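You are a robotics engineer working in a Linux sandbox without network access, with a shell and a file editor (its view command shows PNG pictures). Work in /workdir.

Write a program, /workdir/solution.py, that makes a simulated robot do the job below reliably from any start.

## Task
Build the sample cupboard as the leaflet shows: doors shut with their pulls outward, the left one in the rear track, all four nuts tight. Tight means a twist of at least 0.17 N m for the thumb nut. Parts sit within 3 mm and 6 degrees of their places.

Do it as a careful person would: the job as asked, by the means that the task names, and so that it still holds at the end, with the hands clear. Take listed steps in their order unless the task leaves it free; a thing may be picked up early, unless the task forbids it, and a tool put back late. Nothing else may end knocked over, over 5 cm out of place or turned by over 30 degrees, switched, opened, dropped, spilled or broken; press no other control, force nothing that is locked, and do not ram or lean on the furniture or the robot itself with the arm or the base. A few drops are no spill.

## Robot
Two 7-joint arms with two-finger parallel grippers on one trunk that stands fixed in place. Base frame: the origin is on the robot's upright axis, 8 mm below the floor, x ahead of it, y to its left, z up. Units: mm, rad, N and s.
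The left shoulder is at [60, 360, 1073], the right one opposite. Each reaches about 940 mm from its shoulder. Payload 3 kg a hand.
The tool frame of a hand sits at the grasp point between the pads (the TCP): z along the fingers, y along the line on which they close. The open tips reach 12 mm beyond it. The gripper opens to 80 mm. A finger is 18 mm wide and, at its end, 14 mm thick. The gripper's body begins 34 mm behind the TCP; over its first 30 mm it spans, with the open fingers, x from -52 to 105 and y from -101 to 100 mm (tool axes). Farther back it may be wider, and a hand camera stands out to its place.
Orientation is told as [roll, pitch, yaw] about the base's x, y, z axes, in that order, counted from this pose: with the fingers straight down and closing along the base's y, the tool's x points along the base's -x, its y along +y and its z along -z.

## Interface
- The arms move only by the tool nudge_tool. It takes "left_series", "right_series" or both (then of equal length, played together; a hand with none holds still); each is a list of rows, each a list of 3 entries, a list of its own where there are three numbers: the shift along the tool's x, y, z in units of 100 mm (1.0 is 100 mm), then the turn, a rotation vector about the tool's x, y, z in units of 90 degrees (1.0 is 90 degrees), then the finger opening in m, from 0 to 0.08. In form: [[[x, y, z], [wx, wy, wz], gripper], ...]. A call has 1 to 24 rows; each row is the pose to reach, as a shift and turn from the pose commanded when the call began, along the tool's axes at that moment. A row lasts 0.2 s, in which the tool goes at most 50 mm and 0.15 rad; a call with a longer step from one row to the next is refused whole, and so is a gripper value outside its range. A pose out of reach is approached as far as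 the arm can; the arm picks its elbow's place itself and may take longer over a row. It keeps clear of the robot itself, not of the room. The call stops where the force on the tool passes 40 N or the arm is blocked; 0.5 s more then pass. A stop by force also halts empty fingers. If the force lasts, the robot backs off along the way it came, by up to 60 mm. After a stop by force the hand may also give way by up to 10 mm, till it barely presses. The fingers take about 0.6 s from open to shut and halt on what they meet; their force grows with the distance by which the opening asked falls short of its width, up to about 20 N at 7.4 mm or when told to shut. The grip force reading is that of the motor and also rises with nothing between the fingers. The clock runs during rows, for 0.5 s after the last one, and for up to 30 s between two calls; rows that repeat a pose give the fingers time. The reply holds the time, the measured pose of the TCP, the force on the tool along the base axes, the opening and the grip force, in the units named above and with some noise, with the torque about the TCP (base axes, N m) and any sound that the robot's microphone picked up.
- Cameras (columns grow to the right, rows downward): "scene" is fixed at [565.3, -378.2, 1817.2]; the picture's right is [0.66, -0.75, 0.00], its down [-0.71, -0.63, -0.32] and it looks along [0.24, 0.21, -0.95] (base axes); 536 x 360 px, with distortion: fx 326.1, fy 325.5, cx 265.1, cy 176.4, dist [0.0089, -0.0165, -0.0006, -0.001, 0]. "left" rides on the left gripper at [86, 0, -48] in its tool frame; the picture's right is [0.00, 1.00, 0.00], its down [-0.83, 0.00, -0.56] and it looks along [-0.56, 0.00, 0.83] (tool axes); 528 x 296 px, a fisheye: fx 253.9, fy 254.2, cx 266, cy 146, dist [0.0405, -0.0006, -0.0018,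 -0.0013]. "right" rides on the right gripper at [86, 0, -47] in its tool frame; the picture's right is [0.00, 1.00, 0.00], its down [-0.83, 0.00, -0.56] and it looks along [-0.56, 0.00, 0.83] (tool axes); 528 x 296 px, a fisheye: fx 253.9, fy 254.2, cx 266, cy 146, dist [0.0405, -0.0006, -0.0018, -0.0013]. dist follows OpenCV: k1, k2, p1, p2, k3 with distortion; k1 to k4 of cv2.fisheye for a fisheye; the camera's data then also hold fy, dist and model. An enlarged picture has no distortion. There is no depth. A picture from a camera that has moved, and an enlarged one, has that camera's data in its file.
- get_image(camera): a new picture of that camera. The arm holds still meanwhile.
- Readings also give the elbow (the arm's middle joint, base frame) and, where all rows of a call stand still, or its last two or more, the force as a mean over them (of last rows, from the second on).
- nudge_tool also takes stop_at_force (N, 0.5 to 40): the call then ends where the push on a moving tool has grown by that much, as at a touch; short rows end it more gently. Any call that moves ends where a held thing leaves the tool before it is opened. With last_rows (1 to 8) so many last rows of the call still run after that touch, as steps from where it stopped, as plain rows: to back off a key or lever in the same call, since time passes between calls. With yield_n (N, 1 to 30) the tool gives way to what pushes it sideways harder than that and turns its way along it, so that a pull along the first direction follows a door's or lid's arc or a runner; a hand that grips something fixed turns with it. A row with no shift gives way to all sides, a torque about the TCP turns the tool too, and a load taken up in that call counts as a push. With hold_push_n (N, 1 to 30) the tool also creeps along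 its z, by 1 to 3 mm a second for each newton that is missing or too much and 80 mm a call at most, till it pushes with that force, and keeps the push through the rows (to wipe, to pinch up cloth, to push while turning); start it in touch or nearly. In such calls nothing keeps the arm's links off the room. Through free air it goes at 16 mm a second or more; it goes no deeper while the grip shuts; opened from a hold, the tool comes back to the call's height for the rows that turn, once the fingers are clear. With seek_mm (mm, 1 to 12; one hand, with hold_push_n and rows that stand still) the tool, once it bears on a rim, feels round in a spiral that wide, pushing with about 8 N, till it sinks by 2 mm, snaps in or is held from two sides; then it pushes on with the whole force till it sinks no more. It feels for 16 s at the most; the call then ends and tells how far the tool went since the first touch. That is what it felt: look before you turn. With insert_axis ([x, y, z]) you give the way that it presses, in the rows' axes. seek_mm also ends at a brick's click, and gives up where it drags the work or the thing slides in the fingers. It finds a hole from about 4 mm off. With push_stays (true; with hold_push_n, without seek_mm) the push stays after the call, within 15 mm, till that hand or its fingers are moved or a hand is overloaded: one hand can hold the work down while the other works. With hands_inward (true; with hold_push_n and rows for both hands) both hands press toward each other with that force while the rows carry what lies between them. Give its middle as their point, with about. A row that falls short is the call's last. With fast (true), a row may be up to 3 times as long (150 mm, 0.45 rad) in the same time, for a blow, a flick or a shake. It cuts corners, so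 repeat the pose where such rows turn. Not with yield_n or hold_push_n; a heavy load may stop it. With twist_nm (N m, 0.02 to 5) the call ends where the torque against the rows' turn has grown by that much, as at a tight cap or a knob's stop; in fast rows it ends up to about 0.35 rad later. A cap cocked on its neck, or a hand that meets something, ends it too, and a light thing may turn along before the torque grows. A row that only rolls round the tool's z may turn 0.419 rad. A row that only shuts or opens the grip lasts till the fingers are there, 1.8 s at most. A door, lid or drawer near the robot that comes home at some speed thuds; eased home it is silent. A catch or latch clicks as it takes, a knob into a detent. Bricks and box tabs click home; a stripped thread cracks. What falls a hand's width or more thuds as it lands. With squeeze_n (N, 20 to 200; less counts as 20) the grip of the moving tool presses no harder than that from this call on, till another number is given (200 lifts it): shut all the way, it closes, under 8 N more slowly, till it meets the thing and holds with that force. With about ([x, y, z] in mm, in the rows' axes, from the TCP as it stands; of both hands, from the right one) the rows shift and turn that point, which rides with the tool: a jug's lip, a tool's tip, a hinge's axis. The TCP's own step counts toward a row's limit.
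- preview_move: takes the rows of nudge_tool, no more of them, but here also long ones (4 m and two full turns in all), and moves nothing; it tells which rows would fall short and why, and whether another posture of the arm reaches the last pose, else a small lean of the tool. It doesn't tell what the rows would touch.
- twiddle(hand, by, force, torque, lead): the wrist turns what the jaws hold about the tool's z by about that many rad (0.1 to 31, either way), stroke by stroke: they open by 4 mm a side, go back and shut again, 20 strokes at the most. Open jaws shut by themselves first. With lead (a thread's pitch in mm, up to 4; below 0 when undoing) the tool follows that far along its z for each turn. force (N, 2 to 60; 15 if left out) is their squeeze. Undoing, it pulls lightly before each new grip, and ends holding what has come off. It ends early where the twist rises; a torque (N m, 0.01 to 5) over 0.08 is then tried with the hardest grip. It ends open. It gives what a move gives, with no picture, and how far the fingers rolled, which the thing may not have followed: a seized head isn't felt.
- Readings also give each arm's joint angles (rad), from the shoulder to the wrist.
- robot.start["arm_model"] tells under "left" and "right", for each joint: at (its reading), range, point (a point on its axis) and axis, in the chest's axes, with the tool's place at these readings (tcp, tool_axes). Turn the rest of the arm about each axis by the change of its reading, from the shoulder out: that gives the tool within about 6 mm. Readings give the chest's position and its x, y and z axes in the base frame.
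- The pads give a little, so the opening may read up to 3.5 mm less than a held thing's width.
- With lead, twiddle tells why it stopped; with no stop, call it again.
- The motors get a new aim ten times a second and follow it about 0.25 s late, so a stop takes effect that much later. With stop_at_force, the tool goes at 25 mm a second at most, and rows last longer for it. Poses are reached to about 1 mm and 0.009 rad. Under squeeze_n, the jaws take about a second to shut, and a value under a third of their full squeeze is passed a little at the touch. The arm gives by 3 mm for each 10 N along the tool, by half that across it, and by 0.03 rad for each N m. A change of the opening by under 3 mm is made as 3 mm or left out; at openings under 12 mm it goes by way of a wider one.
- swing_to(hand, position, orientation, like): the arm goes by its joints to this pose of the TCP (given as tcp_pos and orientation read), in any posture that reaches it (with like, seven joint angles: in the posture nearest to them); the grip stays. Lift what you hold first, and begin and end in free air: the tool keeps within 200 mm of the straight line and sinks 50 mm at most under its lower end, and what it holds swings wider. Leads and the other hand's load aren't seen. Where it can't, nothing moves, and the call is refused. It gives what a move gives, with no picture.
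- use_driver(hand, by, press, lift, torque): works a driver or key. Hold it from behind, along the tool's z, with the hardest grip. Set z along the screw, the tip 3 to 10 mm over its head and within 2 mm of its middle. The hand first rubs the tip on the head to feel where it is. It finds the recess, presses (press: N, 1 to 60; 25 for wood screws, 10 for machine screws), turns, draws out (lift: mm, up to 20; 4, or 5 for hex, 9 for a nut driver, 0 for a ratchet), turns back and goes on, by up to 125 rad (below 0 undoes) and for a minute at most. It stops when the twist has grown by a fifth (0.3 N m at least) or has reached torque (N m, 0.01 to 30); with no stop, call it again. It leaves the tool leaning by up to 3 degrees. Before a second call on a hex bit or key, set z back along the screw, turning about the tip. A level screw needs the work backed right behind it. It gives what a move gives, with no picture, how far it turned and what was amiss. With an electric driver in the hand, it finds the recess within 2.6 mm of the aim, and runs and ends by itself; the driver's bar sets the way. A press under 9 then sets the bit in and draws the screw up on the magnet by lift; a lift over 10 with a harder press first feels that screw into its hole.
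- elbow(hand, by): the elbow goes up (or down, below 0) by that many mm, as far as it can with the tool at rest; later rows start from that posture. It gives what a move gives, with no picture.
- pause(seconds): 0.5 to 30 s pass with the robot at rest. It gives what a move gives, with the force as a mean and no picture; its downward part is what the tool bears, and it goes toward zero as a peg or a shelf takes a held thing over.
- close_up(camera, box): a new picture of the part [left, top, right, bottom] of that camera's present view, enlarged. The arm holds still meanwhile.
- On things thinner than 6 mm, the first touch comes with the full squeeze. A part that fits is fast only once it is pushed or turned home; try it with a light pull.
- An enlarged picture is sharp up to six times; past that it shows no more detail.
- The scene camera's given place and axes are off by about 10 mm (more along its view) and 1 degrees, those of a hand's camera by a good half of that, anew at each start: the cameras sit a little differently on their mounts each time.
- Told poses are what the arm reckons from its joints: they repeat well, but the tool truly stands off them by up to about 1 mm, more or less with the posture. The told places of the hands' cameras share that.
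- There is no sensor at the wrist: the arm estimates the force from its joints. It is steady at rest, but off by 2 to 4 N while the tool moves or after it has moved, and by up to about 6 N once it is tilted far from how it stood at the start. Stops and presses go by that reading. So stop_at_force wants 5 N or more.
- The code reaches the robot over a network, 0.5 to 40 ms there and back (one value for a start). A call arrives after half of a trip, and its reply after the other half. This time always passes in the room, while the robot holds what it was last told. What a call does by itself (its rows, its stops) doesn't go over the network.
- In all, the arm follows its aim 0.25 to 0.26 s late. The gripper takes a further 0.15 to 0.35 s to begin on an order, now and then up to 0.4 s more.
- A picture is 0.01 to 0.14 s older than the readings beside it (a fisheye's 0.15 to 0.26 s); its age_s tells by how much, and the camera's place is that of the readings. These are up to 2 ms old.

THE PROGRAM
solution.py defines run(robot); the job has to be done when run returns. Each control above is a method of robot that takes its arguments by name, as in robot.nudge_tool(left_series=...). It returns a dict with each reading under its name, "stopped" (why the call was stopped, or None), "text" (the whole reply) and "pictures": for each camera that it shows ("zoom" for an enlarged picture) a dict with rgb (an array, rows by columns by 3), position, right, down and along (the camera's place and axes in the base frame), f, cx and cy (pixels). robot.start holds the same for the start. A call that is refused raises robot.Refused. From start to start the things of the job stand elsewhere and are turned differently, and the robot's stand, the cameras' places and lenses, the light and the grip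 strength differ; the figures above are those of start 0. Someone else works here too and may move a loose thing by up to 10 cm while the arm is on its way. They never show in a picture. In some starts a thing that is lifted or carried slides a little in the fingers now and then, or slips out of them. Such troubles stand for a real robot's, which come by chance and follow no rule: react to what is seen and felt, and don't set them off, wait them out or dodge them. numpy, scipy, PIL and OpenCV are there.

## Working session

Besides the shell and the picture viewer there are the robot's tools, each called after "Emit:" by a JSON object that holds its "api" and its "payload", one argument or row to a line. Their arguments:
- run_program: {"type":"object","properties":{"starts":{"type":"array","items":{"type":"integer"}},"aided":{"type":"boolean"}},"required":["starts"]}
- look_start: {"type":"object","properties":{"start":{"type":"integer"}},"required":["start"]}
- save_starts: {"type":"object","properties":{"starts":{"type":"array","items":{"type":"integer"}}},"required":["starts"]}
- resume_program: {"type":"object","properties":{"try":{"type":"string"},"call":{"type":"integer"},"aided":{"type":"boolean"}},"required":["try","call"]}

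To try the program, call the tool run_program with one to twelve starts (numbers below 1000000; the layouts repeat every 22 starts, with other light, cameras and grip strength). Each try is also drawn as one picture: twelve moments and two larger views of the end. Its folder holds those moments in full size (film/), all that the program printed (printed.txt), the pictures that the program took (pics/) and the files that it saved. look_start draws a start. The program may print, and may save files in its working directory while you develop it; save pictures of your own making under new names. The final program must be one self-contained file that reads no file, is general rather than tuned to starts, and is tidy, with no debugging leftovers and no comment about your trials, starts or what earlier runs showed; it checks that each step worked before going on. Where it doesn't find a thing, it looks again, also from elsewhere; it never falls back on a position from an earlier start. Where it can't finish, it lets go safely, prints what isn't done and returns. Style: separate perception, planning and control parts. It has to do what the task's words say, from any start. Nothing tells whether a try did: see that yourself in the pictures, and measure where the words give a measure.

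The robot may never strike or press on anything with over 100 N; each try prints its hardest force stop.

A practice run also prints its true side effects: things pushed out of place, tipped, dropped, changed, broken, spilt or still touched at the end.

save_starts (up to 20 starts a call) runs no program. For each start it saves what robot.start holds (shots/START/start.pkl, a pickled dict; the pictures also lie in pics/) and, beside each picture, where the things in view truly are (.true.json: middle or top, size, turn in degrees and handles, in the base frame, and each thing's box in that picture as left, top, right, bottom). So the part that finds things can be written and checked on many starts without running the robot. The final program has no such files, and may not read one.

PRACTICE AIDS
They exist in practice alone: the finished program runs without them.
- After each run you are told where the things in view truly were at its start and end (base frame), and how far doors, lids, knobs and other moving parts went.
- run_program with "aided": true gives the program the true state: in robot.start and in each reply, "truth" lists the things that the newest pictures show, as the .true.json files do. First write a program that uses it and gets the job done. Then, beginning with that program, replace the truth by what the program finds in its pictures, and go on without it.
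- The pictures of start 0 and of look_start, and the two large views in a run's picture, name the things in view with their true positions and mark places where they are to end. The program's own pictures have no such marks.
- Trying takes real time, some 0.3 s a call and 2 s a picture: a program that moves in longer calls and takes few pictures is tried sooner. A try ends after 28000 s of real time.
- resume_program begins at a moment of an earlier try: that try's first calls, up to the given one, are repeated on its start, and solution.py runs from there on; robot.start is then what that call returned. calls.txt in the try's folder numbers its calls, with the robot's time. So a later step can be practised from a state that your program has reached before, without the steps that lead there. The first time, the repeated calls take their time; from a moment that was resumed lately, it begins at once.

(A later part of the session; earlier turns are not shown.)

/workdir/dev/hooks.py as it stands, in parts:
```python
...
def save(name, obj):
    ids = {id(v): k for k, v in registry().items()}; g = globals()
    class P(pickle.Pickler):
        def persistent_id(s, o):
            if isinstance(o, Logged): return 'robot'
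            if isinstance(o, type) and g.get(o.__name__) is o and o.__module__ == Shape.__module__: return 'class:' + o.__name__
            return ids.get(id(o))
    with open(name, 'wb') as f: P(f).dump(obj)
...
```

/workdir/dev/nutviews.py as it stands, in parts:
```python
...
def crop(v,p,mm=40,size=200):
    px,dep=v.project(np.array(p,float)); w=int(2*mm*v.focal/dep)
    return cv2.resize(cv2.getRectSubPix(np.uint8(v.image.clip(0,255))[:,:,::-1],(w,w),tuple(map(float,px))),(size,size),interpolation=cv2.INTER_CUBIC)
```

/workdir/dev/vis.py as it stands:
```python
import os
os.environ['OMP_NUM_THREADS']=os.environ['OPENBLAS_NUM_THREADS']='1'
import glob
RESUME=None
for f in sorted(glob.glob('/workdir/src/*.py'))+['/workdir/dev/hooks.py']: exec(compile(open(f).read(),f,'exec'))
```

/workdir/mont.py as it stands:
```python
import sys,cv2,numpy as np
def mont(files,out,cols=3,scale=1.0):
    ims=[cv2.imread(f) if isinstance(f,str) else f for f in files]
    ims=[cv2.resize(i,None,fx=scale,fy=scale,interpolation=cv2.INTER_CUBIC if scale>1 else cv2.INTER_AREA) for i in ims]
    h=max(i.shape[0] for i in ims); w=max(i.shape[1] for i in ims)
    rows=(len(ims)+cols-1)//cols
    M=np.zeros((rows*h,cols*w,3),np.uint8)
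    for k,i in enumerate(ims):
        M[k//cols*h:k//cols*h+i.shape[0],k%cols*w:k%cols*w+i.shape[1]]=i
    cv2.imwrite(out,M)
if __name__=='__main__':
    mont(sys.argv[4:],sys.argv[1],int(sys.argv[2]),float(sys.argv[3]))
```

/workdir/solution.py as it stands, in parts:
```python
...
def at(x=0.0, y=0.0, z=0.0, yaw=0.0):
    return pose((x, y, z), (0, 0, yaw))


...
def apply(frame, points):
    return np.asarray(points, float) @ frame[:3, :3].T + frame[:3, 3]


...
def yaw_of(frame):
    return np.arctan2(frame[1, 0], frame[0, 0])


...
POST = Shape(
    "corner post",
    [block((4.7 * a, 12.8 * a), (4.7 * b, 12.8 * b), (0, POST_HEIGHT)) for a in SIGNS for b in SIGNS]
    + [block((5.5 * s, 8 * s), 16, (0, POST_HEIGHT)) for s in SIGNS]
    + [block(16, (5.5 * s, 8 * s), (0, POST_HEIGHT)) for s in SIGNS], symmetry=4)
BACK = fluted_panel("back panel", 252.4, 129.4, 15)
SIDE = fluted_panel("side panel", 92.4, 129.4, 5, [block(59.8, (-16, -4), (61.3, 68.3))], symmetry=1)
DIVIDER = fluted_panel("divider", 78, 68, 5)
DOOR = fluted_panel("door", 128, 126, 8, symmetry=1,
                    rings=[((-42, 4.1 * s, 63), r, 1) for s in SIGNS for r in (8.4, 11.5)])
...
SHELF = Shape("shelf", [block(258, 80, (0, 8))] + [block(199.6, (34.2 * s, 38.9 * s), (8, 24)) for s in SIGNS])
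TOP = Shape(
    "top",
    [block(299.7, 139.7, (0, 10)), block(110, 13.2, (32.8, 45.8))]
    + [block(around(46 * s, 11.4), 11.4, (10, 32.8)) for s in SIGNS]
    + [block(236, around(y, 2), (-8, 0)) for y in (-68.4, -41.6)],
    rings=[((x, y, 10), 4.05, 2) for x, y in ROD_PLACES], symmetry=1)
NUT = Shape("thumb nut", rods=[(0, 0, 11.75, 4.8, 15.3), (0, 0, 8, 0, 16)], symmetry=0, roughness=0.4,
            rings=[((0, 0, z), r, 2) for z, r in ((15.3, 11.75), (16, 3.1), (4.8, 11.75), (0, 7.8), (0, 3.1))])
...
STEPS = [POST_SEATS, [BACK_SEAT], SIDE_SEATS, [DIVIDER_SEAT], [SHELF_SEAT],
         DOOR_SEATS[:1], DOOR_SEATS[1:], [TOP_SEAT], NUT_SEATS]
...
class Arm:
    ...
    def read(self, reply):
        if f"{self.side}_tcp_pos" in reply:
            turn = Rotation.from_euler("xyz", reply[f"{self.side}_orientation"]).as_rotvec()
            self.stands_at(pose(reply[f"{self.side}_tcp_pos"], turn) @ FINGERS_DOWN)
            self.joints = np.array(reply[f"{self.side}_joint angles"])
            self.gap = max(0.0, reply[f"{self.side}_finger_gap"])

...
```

```bash
cd /workdir; cat > /tmp/v3.py <<'E'
exec(open('/workdir/dev/vis.py').read())
# base; 4 posts; back; 2 sides; 2 doors; divider; shelf; top; 3 nuts  (x y z yaw)
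D={
296:"549 117 833 -77;571 261 830 14;464 235 830 13;633 -2 830 14;526 -27 830 11;603 130 829 -77;519 242 829 14;579 -9 829 -167;488 161 830 -77;502 47 830 103;548 116 799 -167;548 117 845 -77;550 117 914 -77;572 261 913 0;633 -2 913 0;464 236 913 0",
297:"559 214 831 -72;653 103 827 -72;569 360 827 -163;465 325 827 18;549 68 827 18;611 231 827 -72;519 337 827 18;599 91 827 -162;495 254 827 -72;519 141 827 108;559 214 796 -162;559 214 843 -72;559 214 911 -72;653 103 910 0;465 325 910 0;570 360 910 0",
298:"614 -47 815 -106;631 -192 811 -16;525 -163 811 -16;703 68 811 74;597 97 811 -106;667 -62 811 -105;580 -172 811 165;649 77 811 -16;582 21 811 -106;540 -85 811 74;613 -47 780 164;613 -48 827 -106;615 -48 895 -106;598 98 894 0;525 -162 894 0;631 -192 894 0",
299:"514 -70 820 -97;554 -211 816 -96;585 58 816 -7;475 71 816 -7;444 -198 816 -7;569 -77 816 -97;529 58 816 -7;500 -198 816 173;447 -120 816 83;472 -7 816 -97;514 -69 785 174;515 -70 832 -96;516 -70 900 -97;553 -210 899 0;585 58 899 0;444 -198 899 0",
300:"427 22 817 -81;394 -121 813 -81;503 -103 813 -81;352 147 813 9;460 163 813 10;482 30 813 -81;407 149 813 9;448 -106 813 -171;377 -45 813 99;370 70 813 -81;426 21 782 -171;428 23 829 -81;428 22 897 -81;503 -103 896 0;460 164 896 0;395 -120 896 0",
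301:"514 -65 819 -96;554 -205 815 -7;583 63 815 -96;473 75 815 -6;444 -193 815 -6;569 -71 815 -96;500 -193 815 174;528 63 815 -6;447 -116 815 84;471 -3 815 -96;513 -65 784 174;513 -66 831 -96;514 -65 899 -96;554 -206 898 0;474 75 898 0;583 63 898 0",
302:"573 -149 818 -104;659 -31 814 -13;487 -267 814 -13;594 -294 814 -16;552 -4 814 -15;627 -162 814 -104;542 -274 814 166;604 -24 814 -14;539 -81 814 -104;500 -190 814 76;572 -149 783 166;573 -149 830 76;573 -149 898 -104;659 -31 897 0;487 -267 897 0;593 -293 897 0",
303:"480 59 821 -76;566 -59 817 -76;502 203 817 15;459 -86 817 -75;395 176 817 13;534 72 817 -76;450 183 817 14;512 -66 817 -166;435 -11 817 104;419 103 817 -76;480 59 786 -166;481 58 833 -77;480 59 901 -76;394 176 900 0;501 203 900 0;459 -86 900 0",
304:"611 57 823 -86;676 -74 820 -85;546 187 820 5;655 196 820 -85;566 -82 820 5;666 62 820 -86;621 -72 820 -175;601 186 820 4;557 111 820 -86;554 -5 820 94;610 56 789 -175;612 56 836 -86;611 57 904 -85;655 196 903 0;566 -82 903 0;545 187 903 0",
305:"520 11 830 -92;460 -123 826 -2;570 -127 826 -92;580 143 826 -1;470 147 826 -2;576 8 826 -92;525 139 826 -2;515 -119 826 178;457 -46 826 88;473 69 826 -92;520 10 795 178;521 11 842 -92;520 10 910 -92;580 144 909 0;470 147 909 0;460 -122 909 0",
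306:"576 80 822 -88;515 213 818 -87;625 217 818 1;637 -53 818 3;527 -57 818 -178;631 81 818 -87;582 -49 818 -178;570 209 818 2;525 135 818 -88;518 20 818 92;576 80 787 -177;576 80 834 -87;576 80 902 -87;637 -53 901 0;625 217 901 0;515 213 901 0",
307:"516 75 830 -86;452 206 827 2;469 -63 827 -86;562 213 827 4;579 -56 827 -86;570 79 826 -86;523 -54 826 -176;508 204 826 4;464 129 827 -86;459 14 827 93;514 75 796 -176;516 73 842 -86;515 75 911 -86;453 207 910 0;469 -63 910 0;579 -56 910 0"}
SH=[POST]*4+[BACK,SIDE,SIDE,DOOR,DOOR,DIVIDER,SHELF,TOP]+[NUT]*3
seats=[s for st in STEPS for s in st]
for k,s in D.items():
    R=np.array([[float(x) for x in r.split()] for r in s.split(';')])
    def errs(dy):
        B=at(*R[0,:2],R[0,2]-84.5,np.radians(R[0,3]+dy)); out=[]
        for sh,r in zip(SH,R[1:]):
            e,seat=min(((np.linalg.norm(apply(B@q.pose,sh.middle)-r[:3]),q) for q in seats if q.shape is sh),key=lambda t:t[0])
            per=360/sh.symmetry if sh.symmetry else 1e-6
            out.append((e,abs((r[3]-np.degrees(yaw_of(B@seat.pose))+per/2)%per-per/2),seat.name))
        return out
    o=min((errs(d) for d in np.linspace(-.5,.5,11)),key=lambda o:sum(x[0]**2 for x in o[:4]))
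    print(k,'worst %.1f mm (%s), %.1f deg;'%(max(o)[0],max(o)[2],max(x[1] for x in o)),'doors',[round(float(x[0]),1) for x in o[7:9]],len({x[2] for x in o}))
from PIL import Image
W=Image.new('RGB',(1920,1600))
for i,k in enumerate(D): W.paste(Image.open(f'runs/063_start{k}/film.png').crop((0,600,640,1000)),(i%3*640,i//3*400))
W.save('/tmp/m0.png')
fs=[sorted(glob.glob(f'runs/063_start{k}/pics/*_zoom.png'),key=lambda f:int(os.path.basename(f).split('_')[0]))[-1] for k in D]
os.system('python3 mont.py /tmp/m.png 4 0.7 '+' '.join(fs))
E
python3 /tmp/v3.py; cmp solution.py /tmp/final_063.py && cmp solution.py runs/063_start307/solution.py && echo same
```

```text
296 worst 1.9 mm (right door), 2.3 deg; doors [1.8, 1.9] 15
297 worst 1.2 mm (shelf), 1.2 deg; doors [1.0, 1.1] 15
298 worst 1.9 mm (shelf), 0.5 deg; doors [1.0, 1.5] 15
299 worst 2.1 mm (top), 0.6 deg; doors [0.7, 0.6] 15
300 worst 1.9 mm (shelf), 1.0 deg; doors [1.2, 1.6] 15
301 worst 1.9 mm (shelf), 0.8 deg; doors [0.6, 1.0] 15
302 worst 1.2 mm (shelf), 2.1 deg; doors [0.5, 0.7] 15
303 worst 1.9 mm (shelf), 1.2 deg; doors [0.8, 0.9] 15
304 worst 2.6 mm (shelf), 0.6 deg; doors [1.6, 1.7] 15
305 worst 1.6 mm (left door), 1.1 deg; doors [1.6, 1.6] 15
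306 worst 1.6 mm (back panel), 1.5 deg; doors [1.0, 0.7] 15
307 worst 2.3 mm (shelf), 1.6 deg; doors [1.8, 1.6] 15
same
```

View /tmp/m.png

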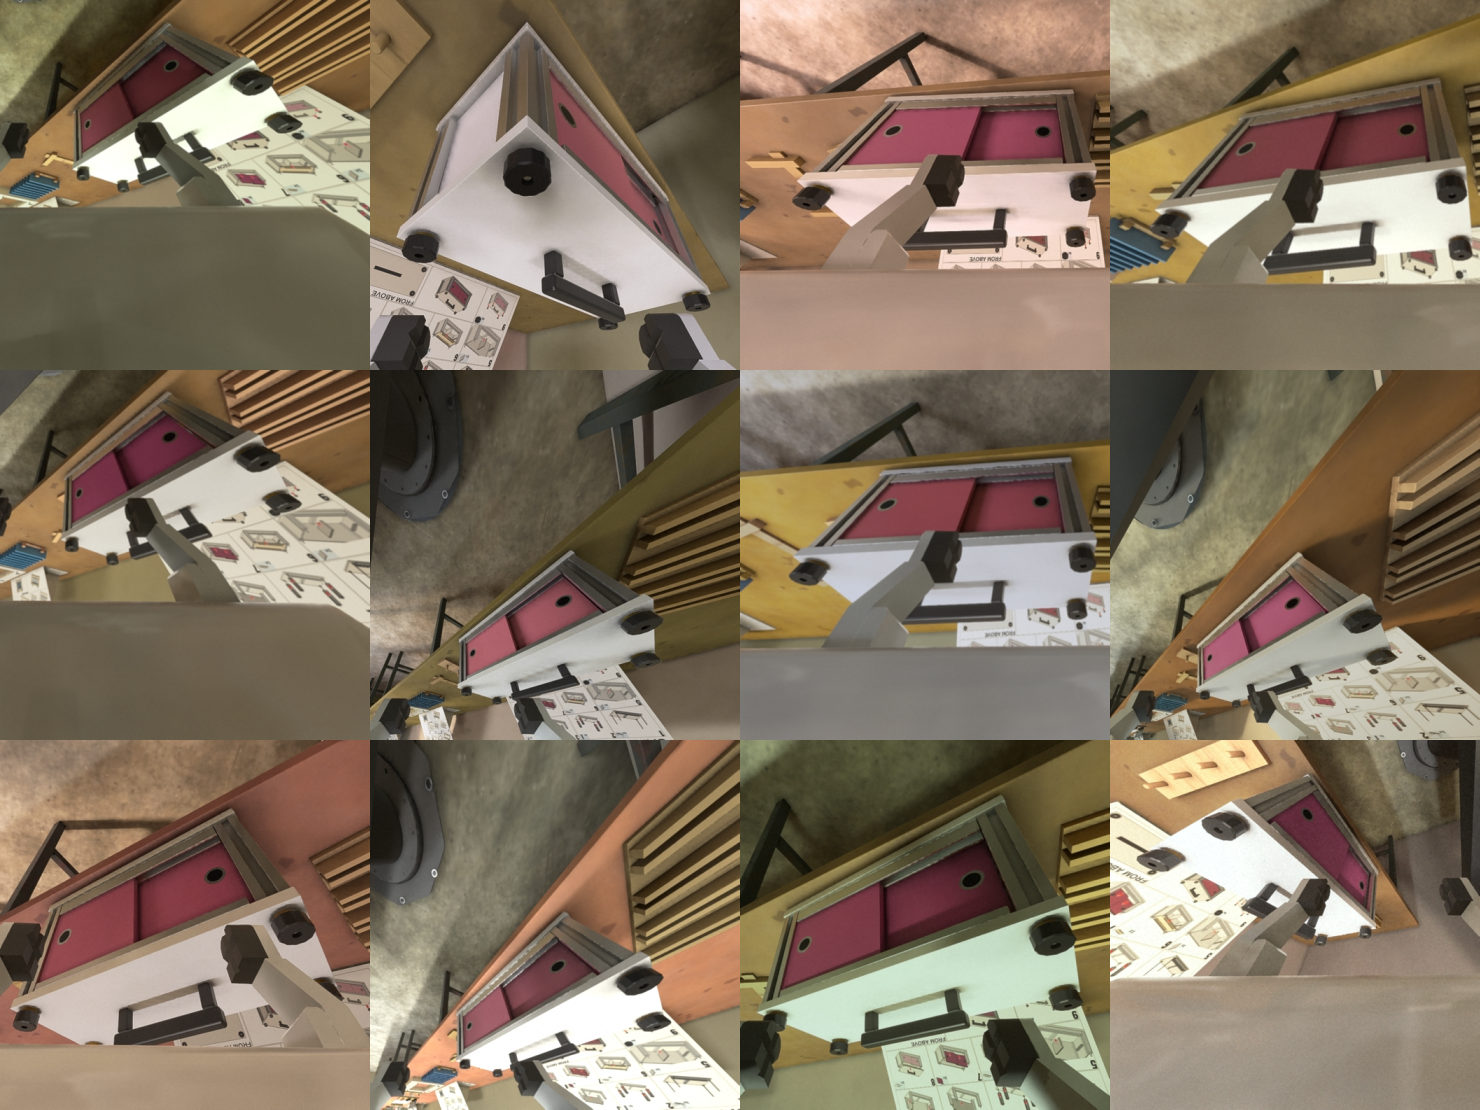

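View /tmp/m0.png

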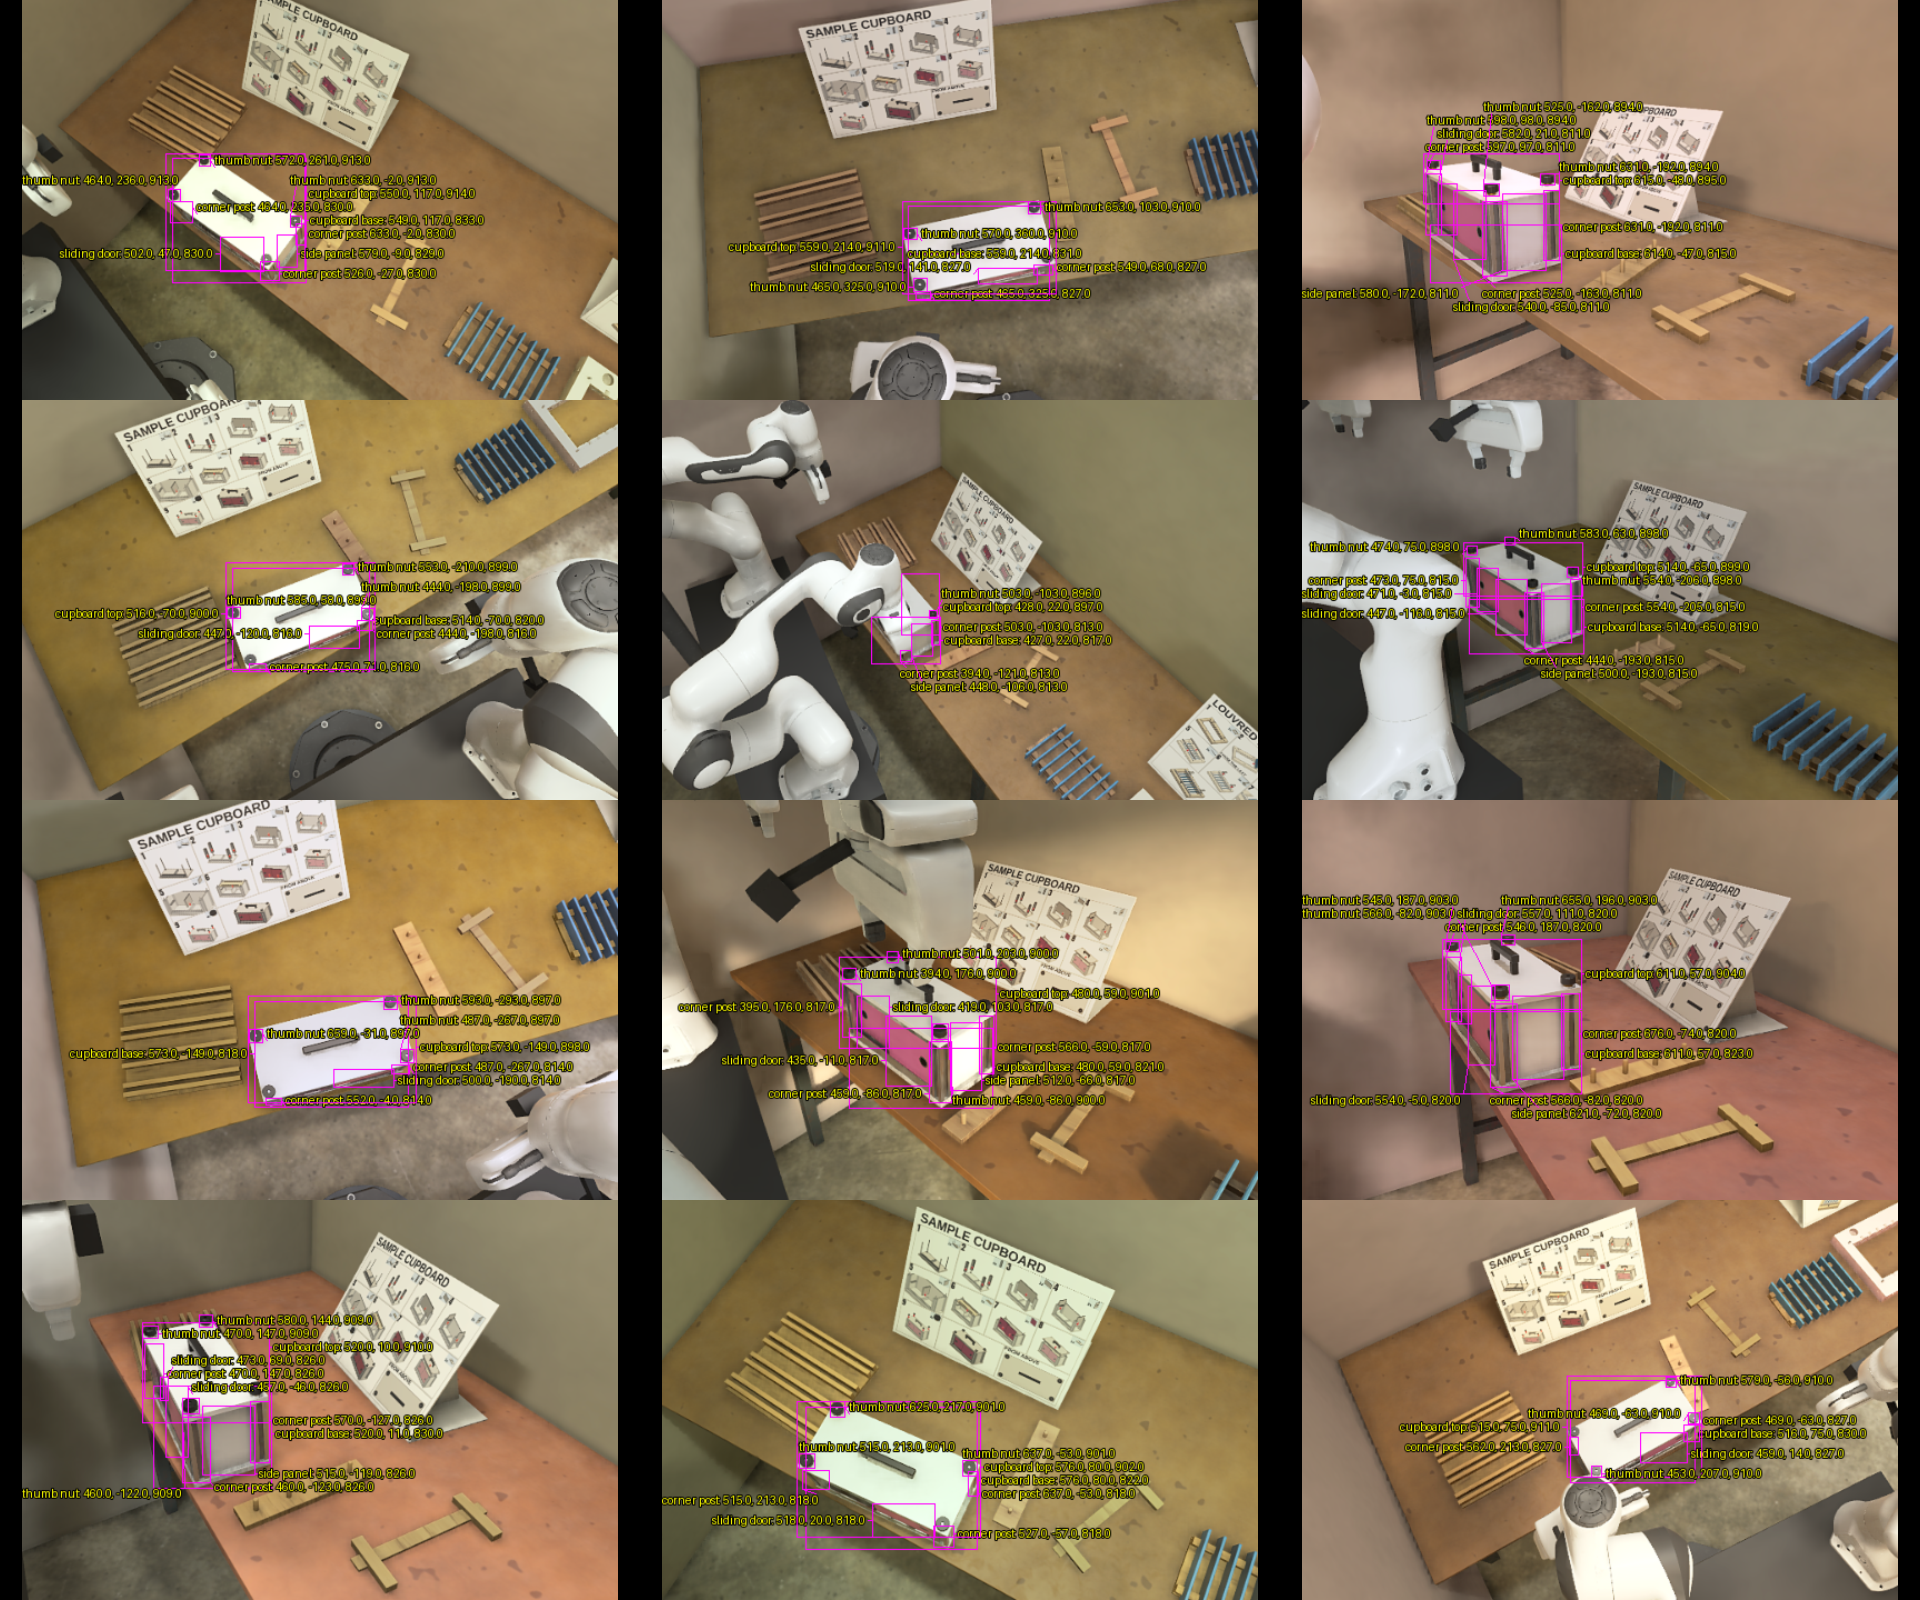

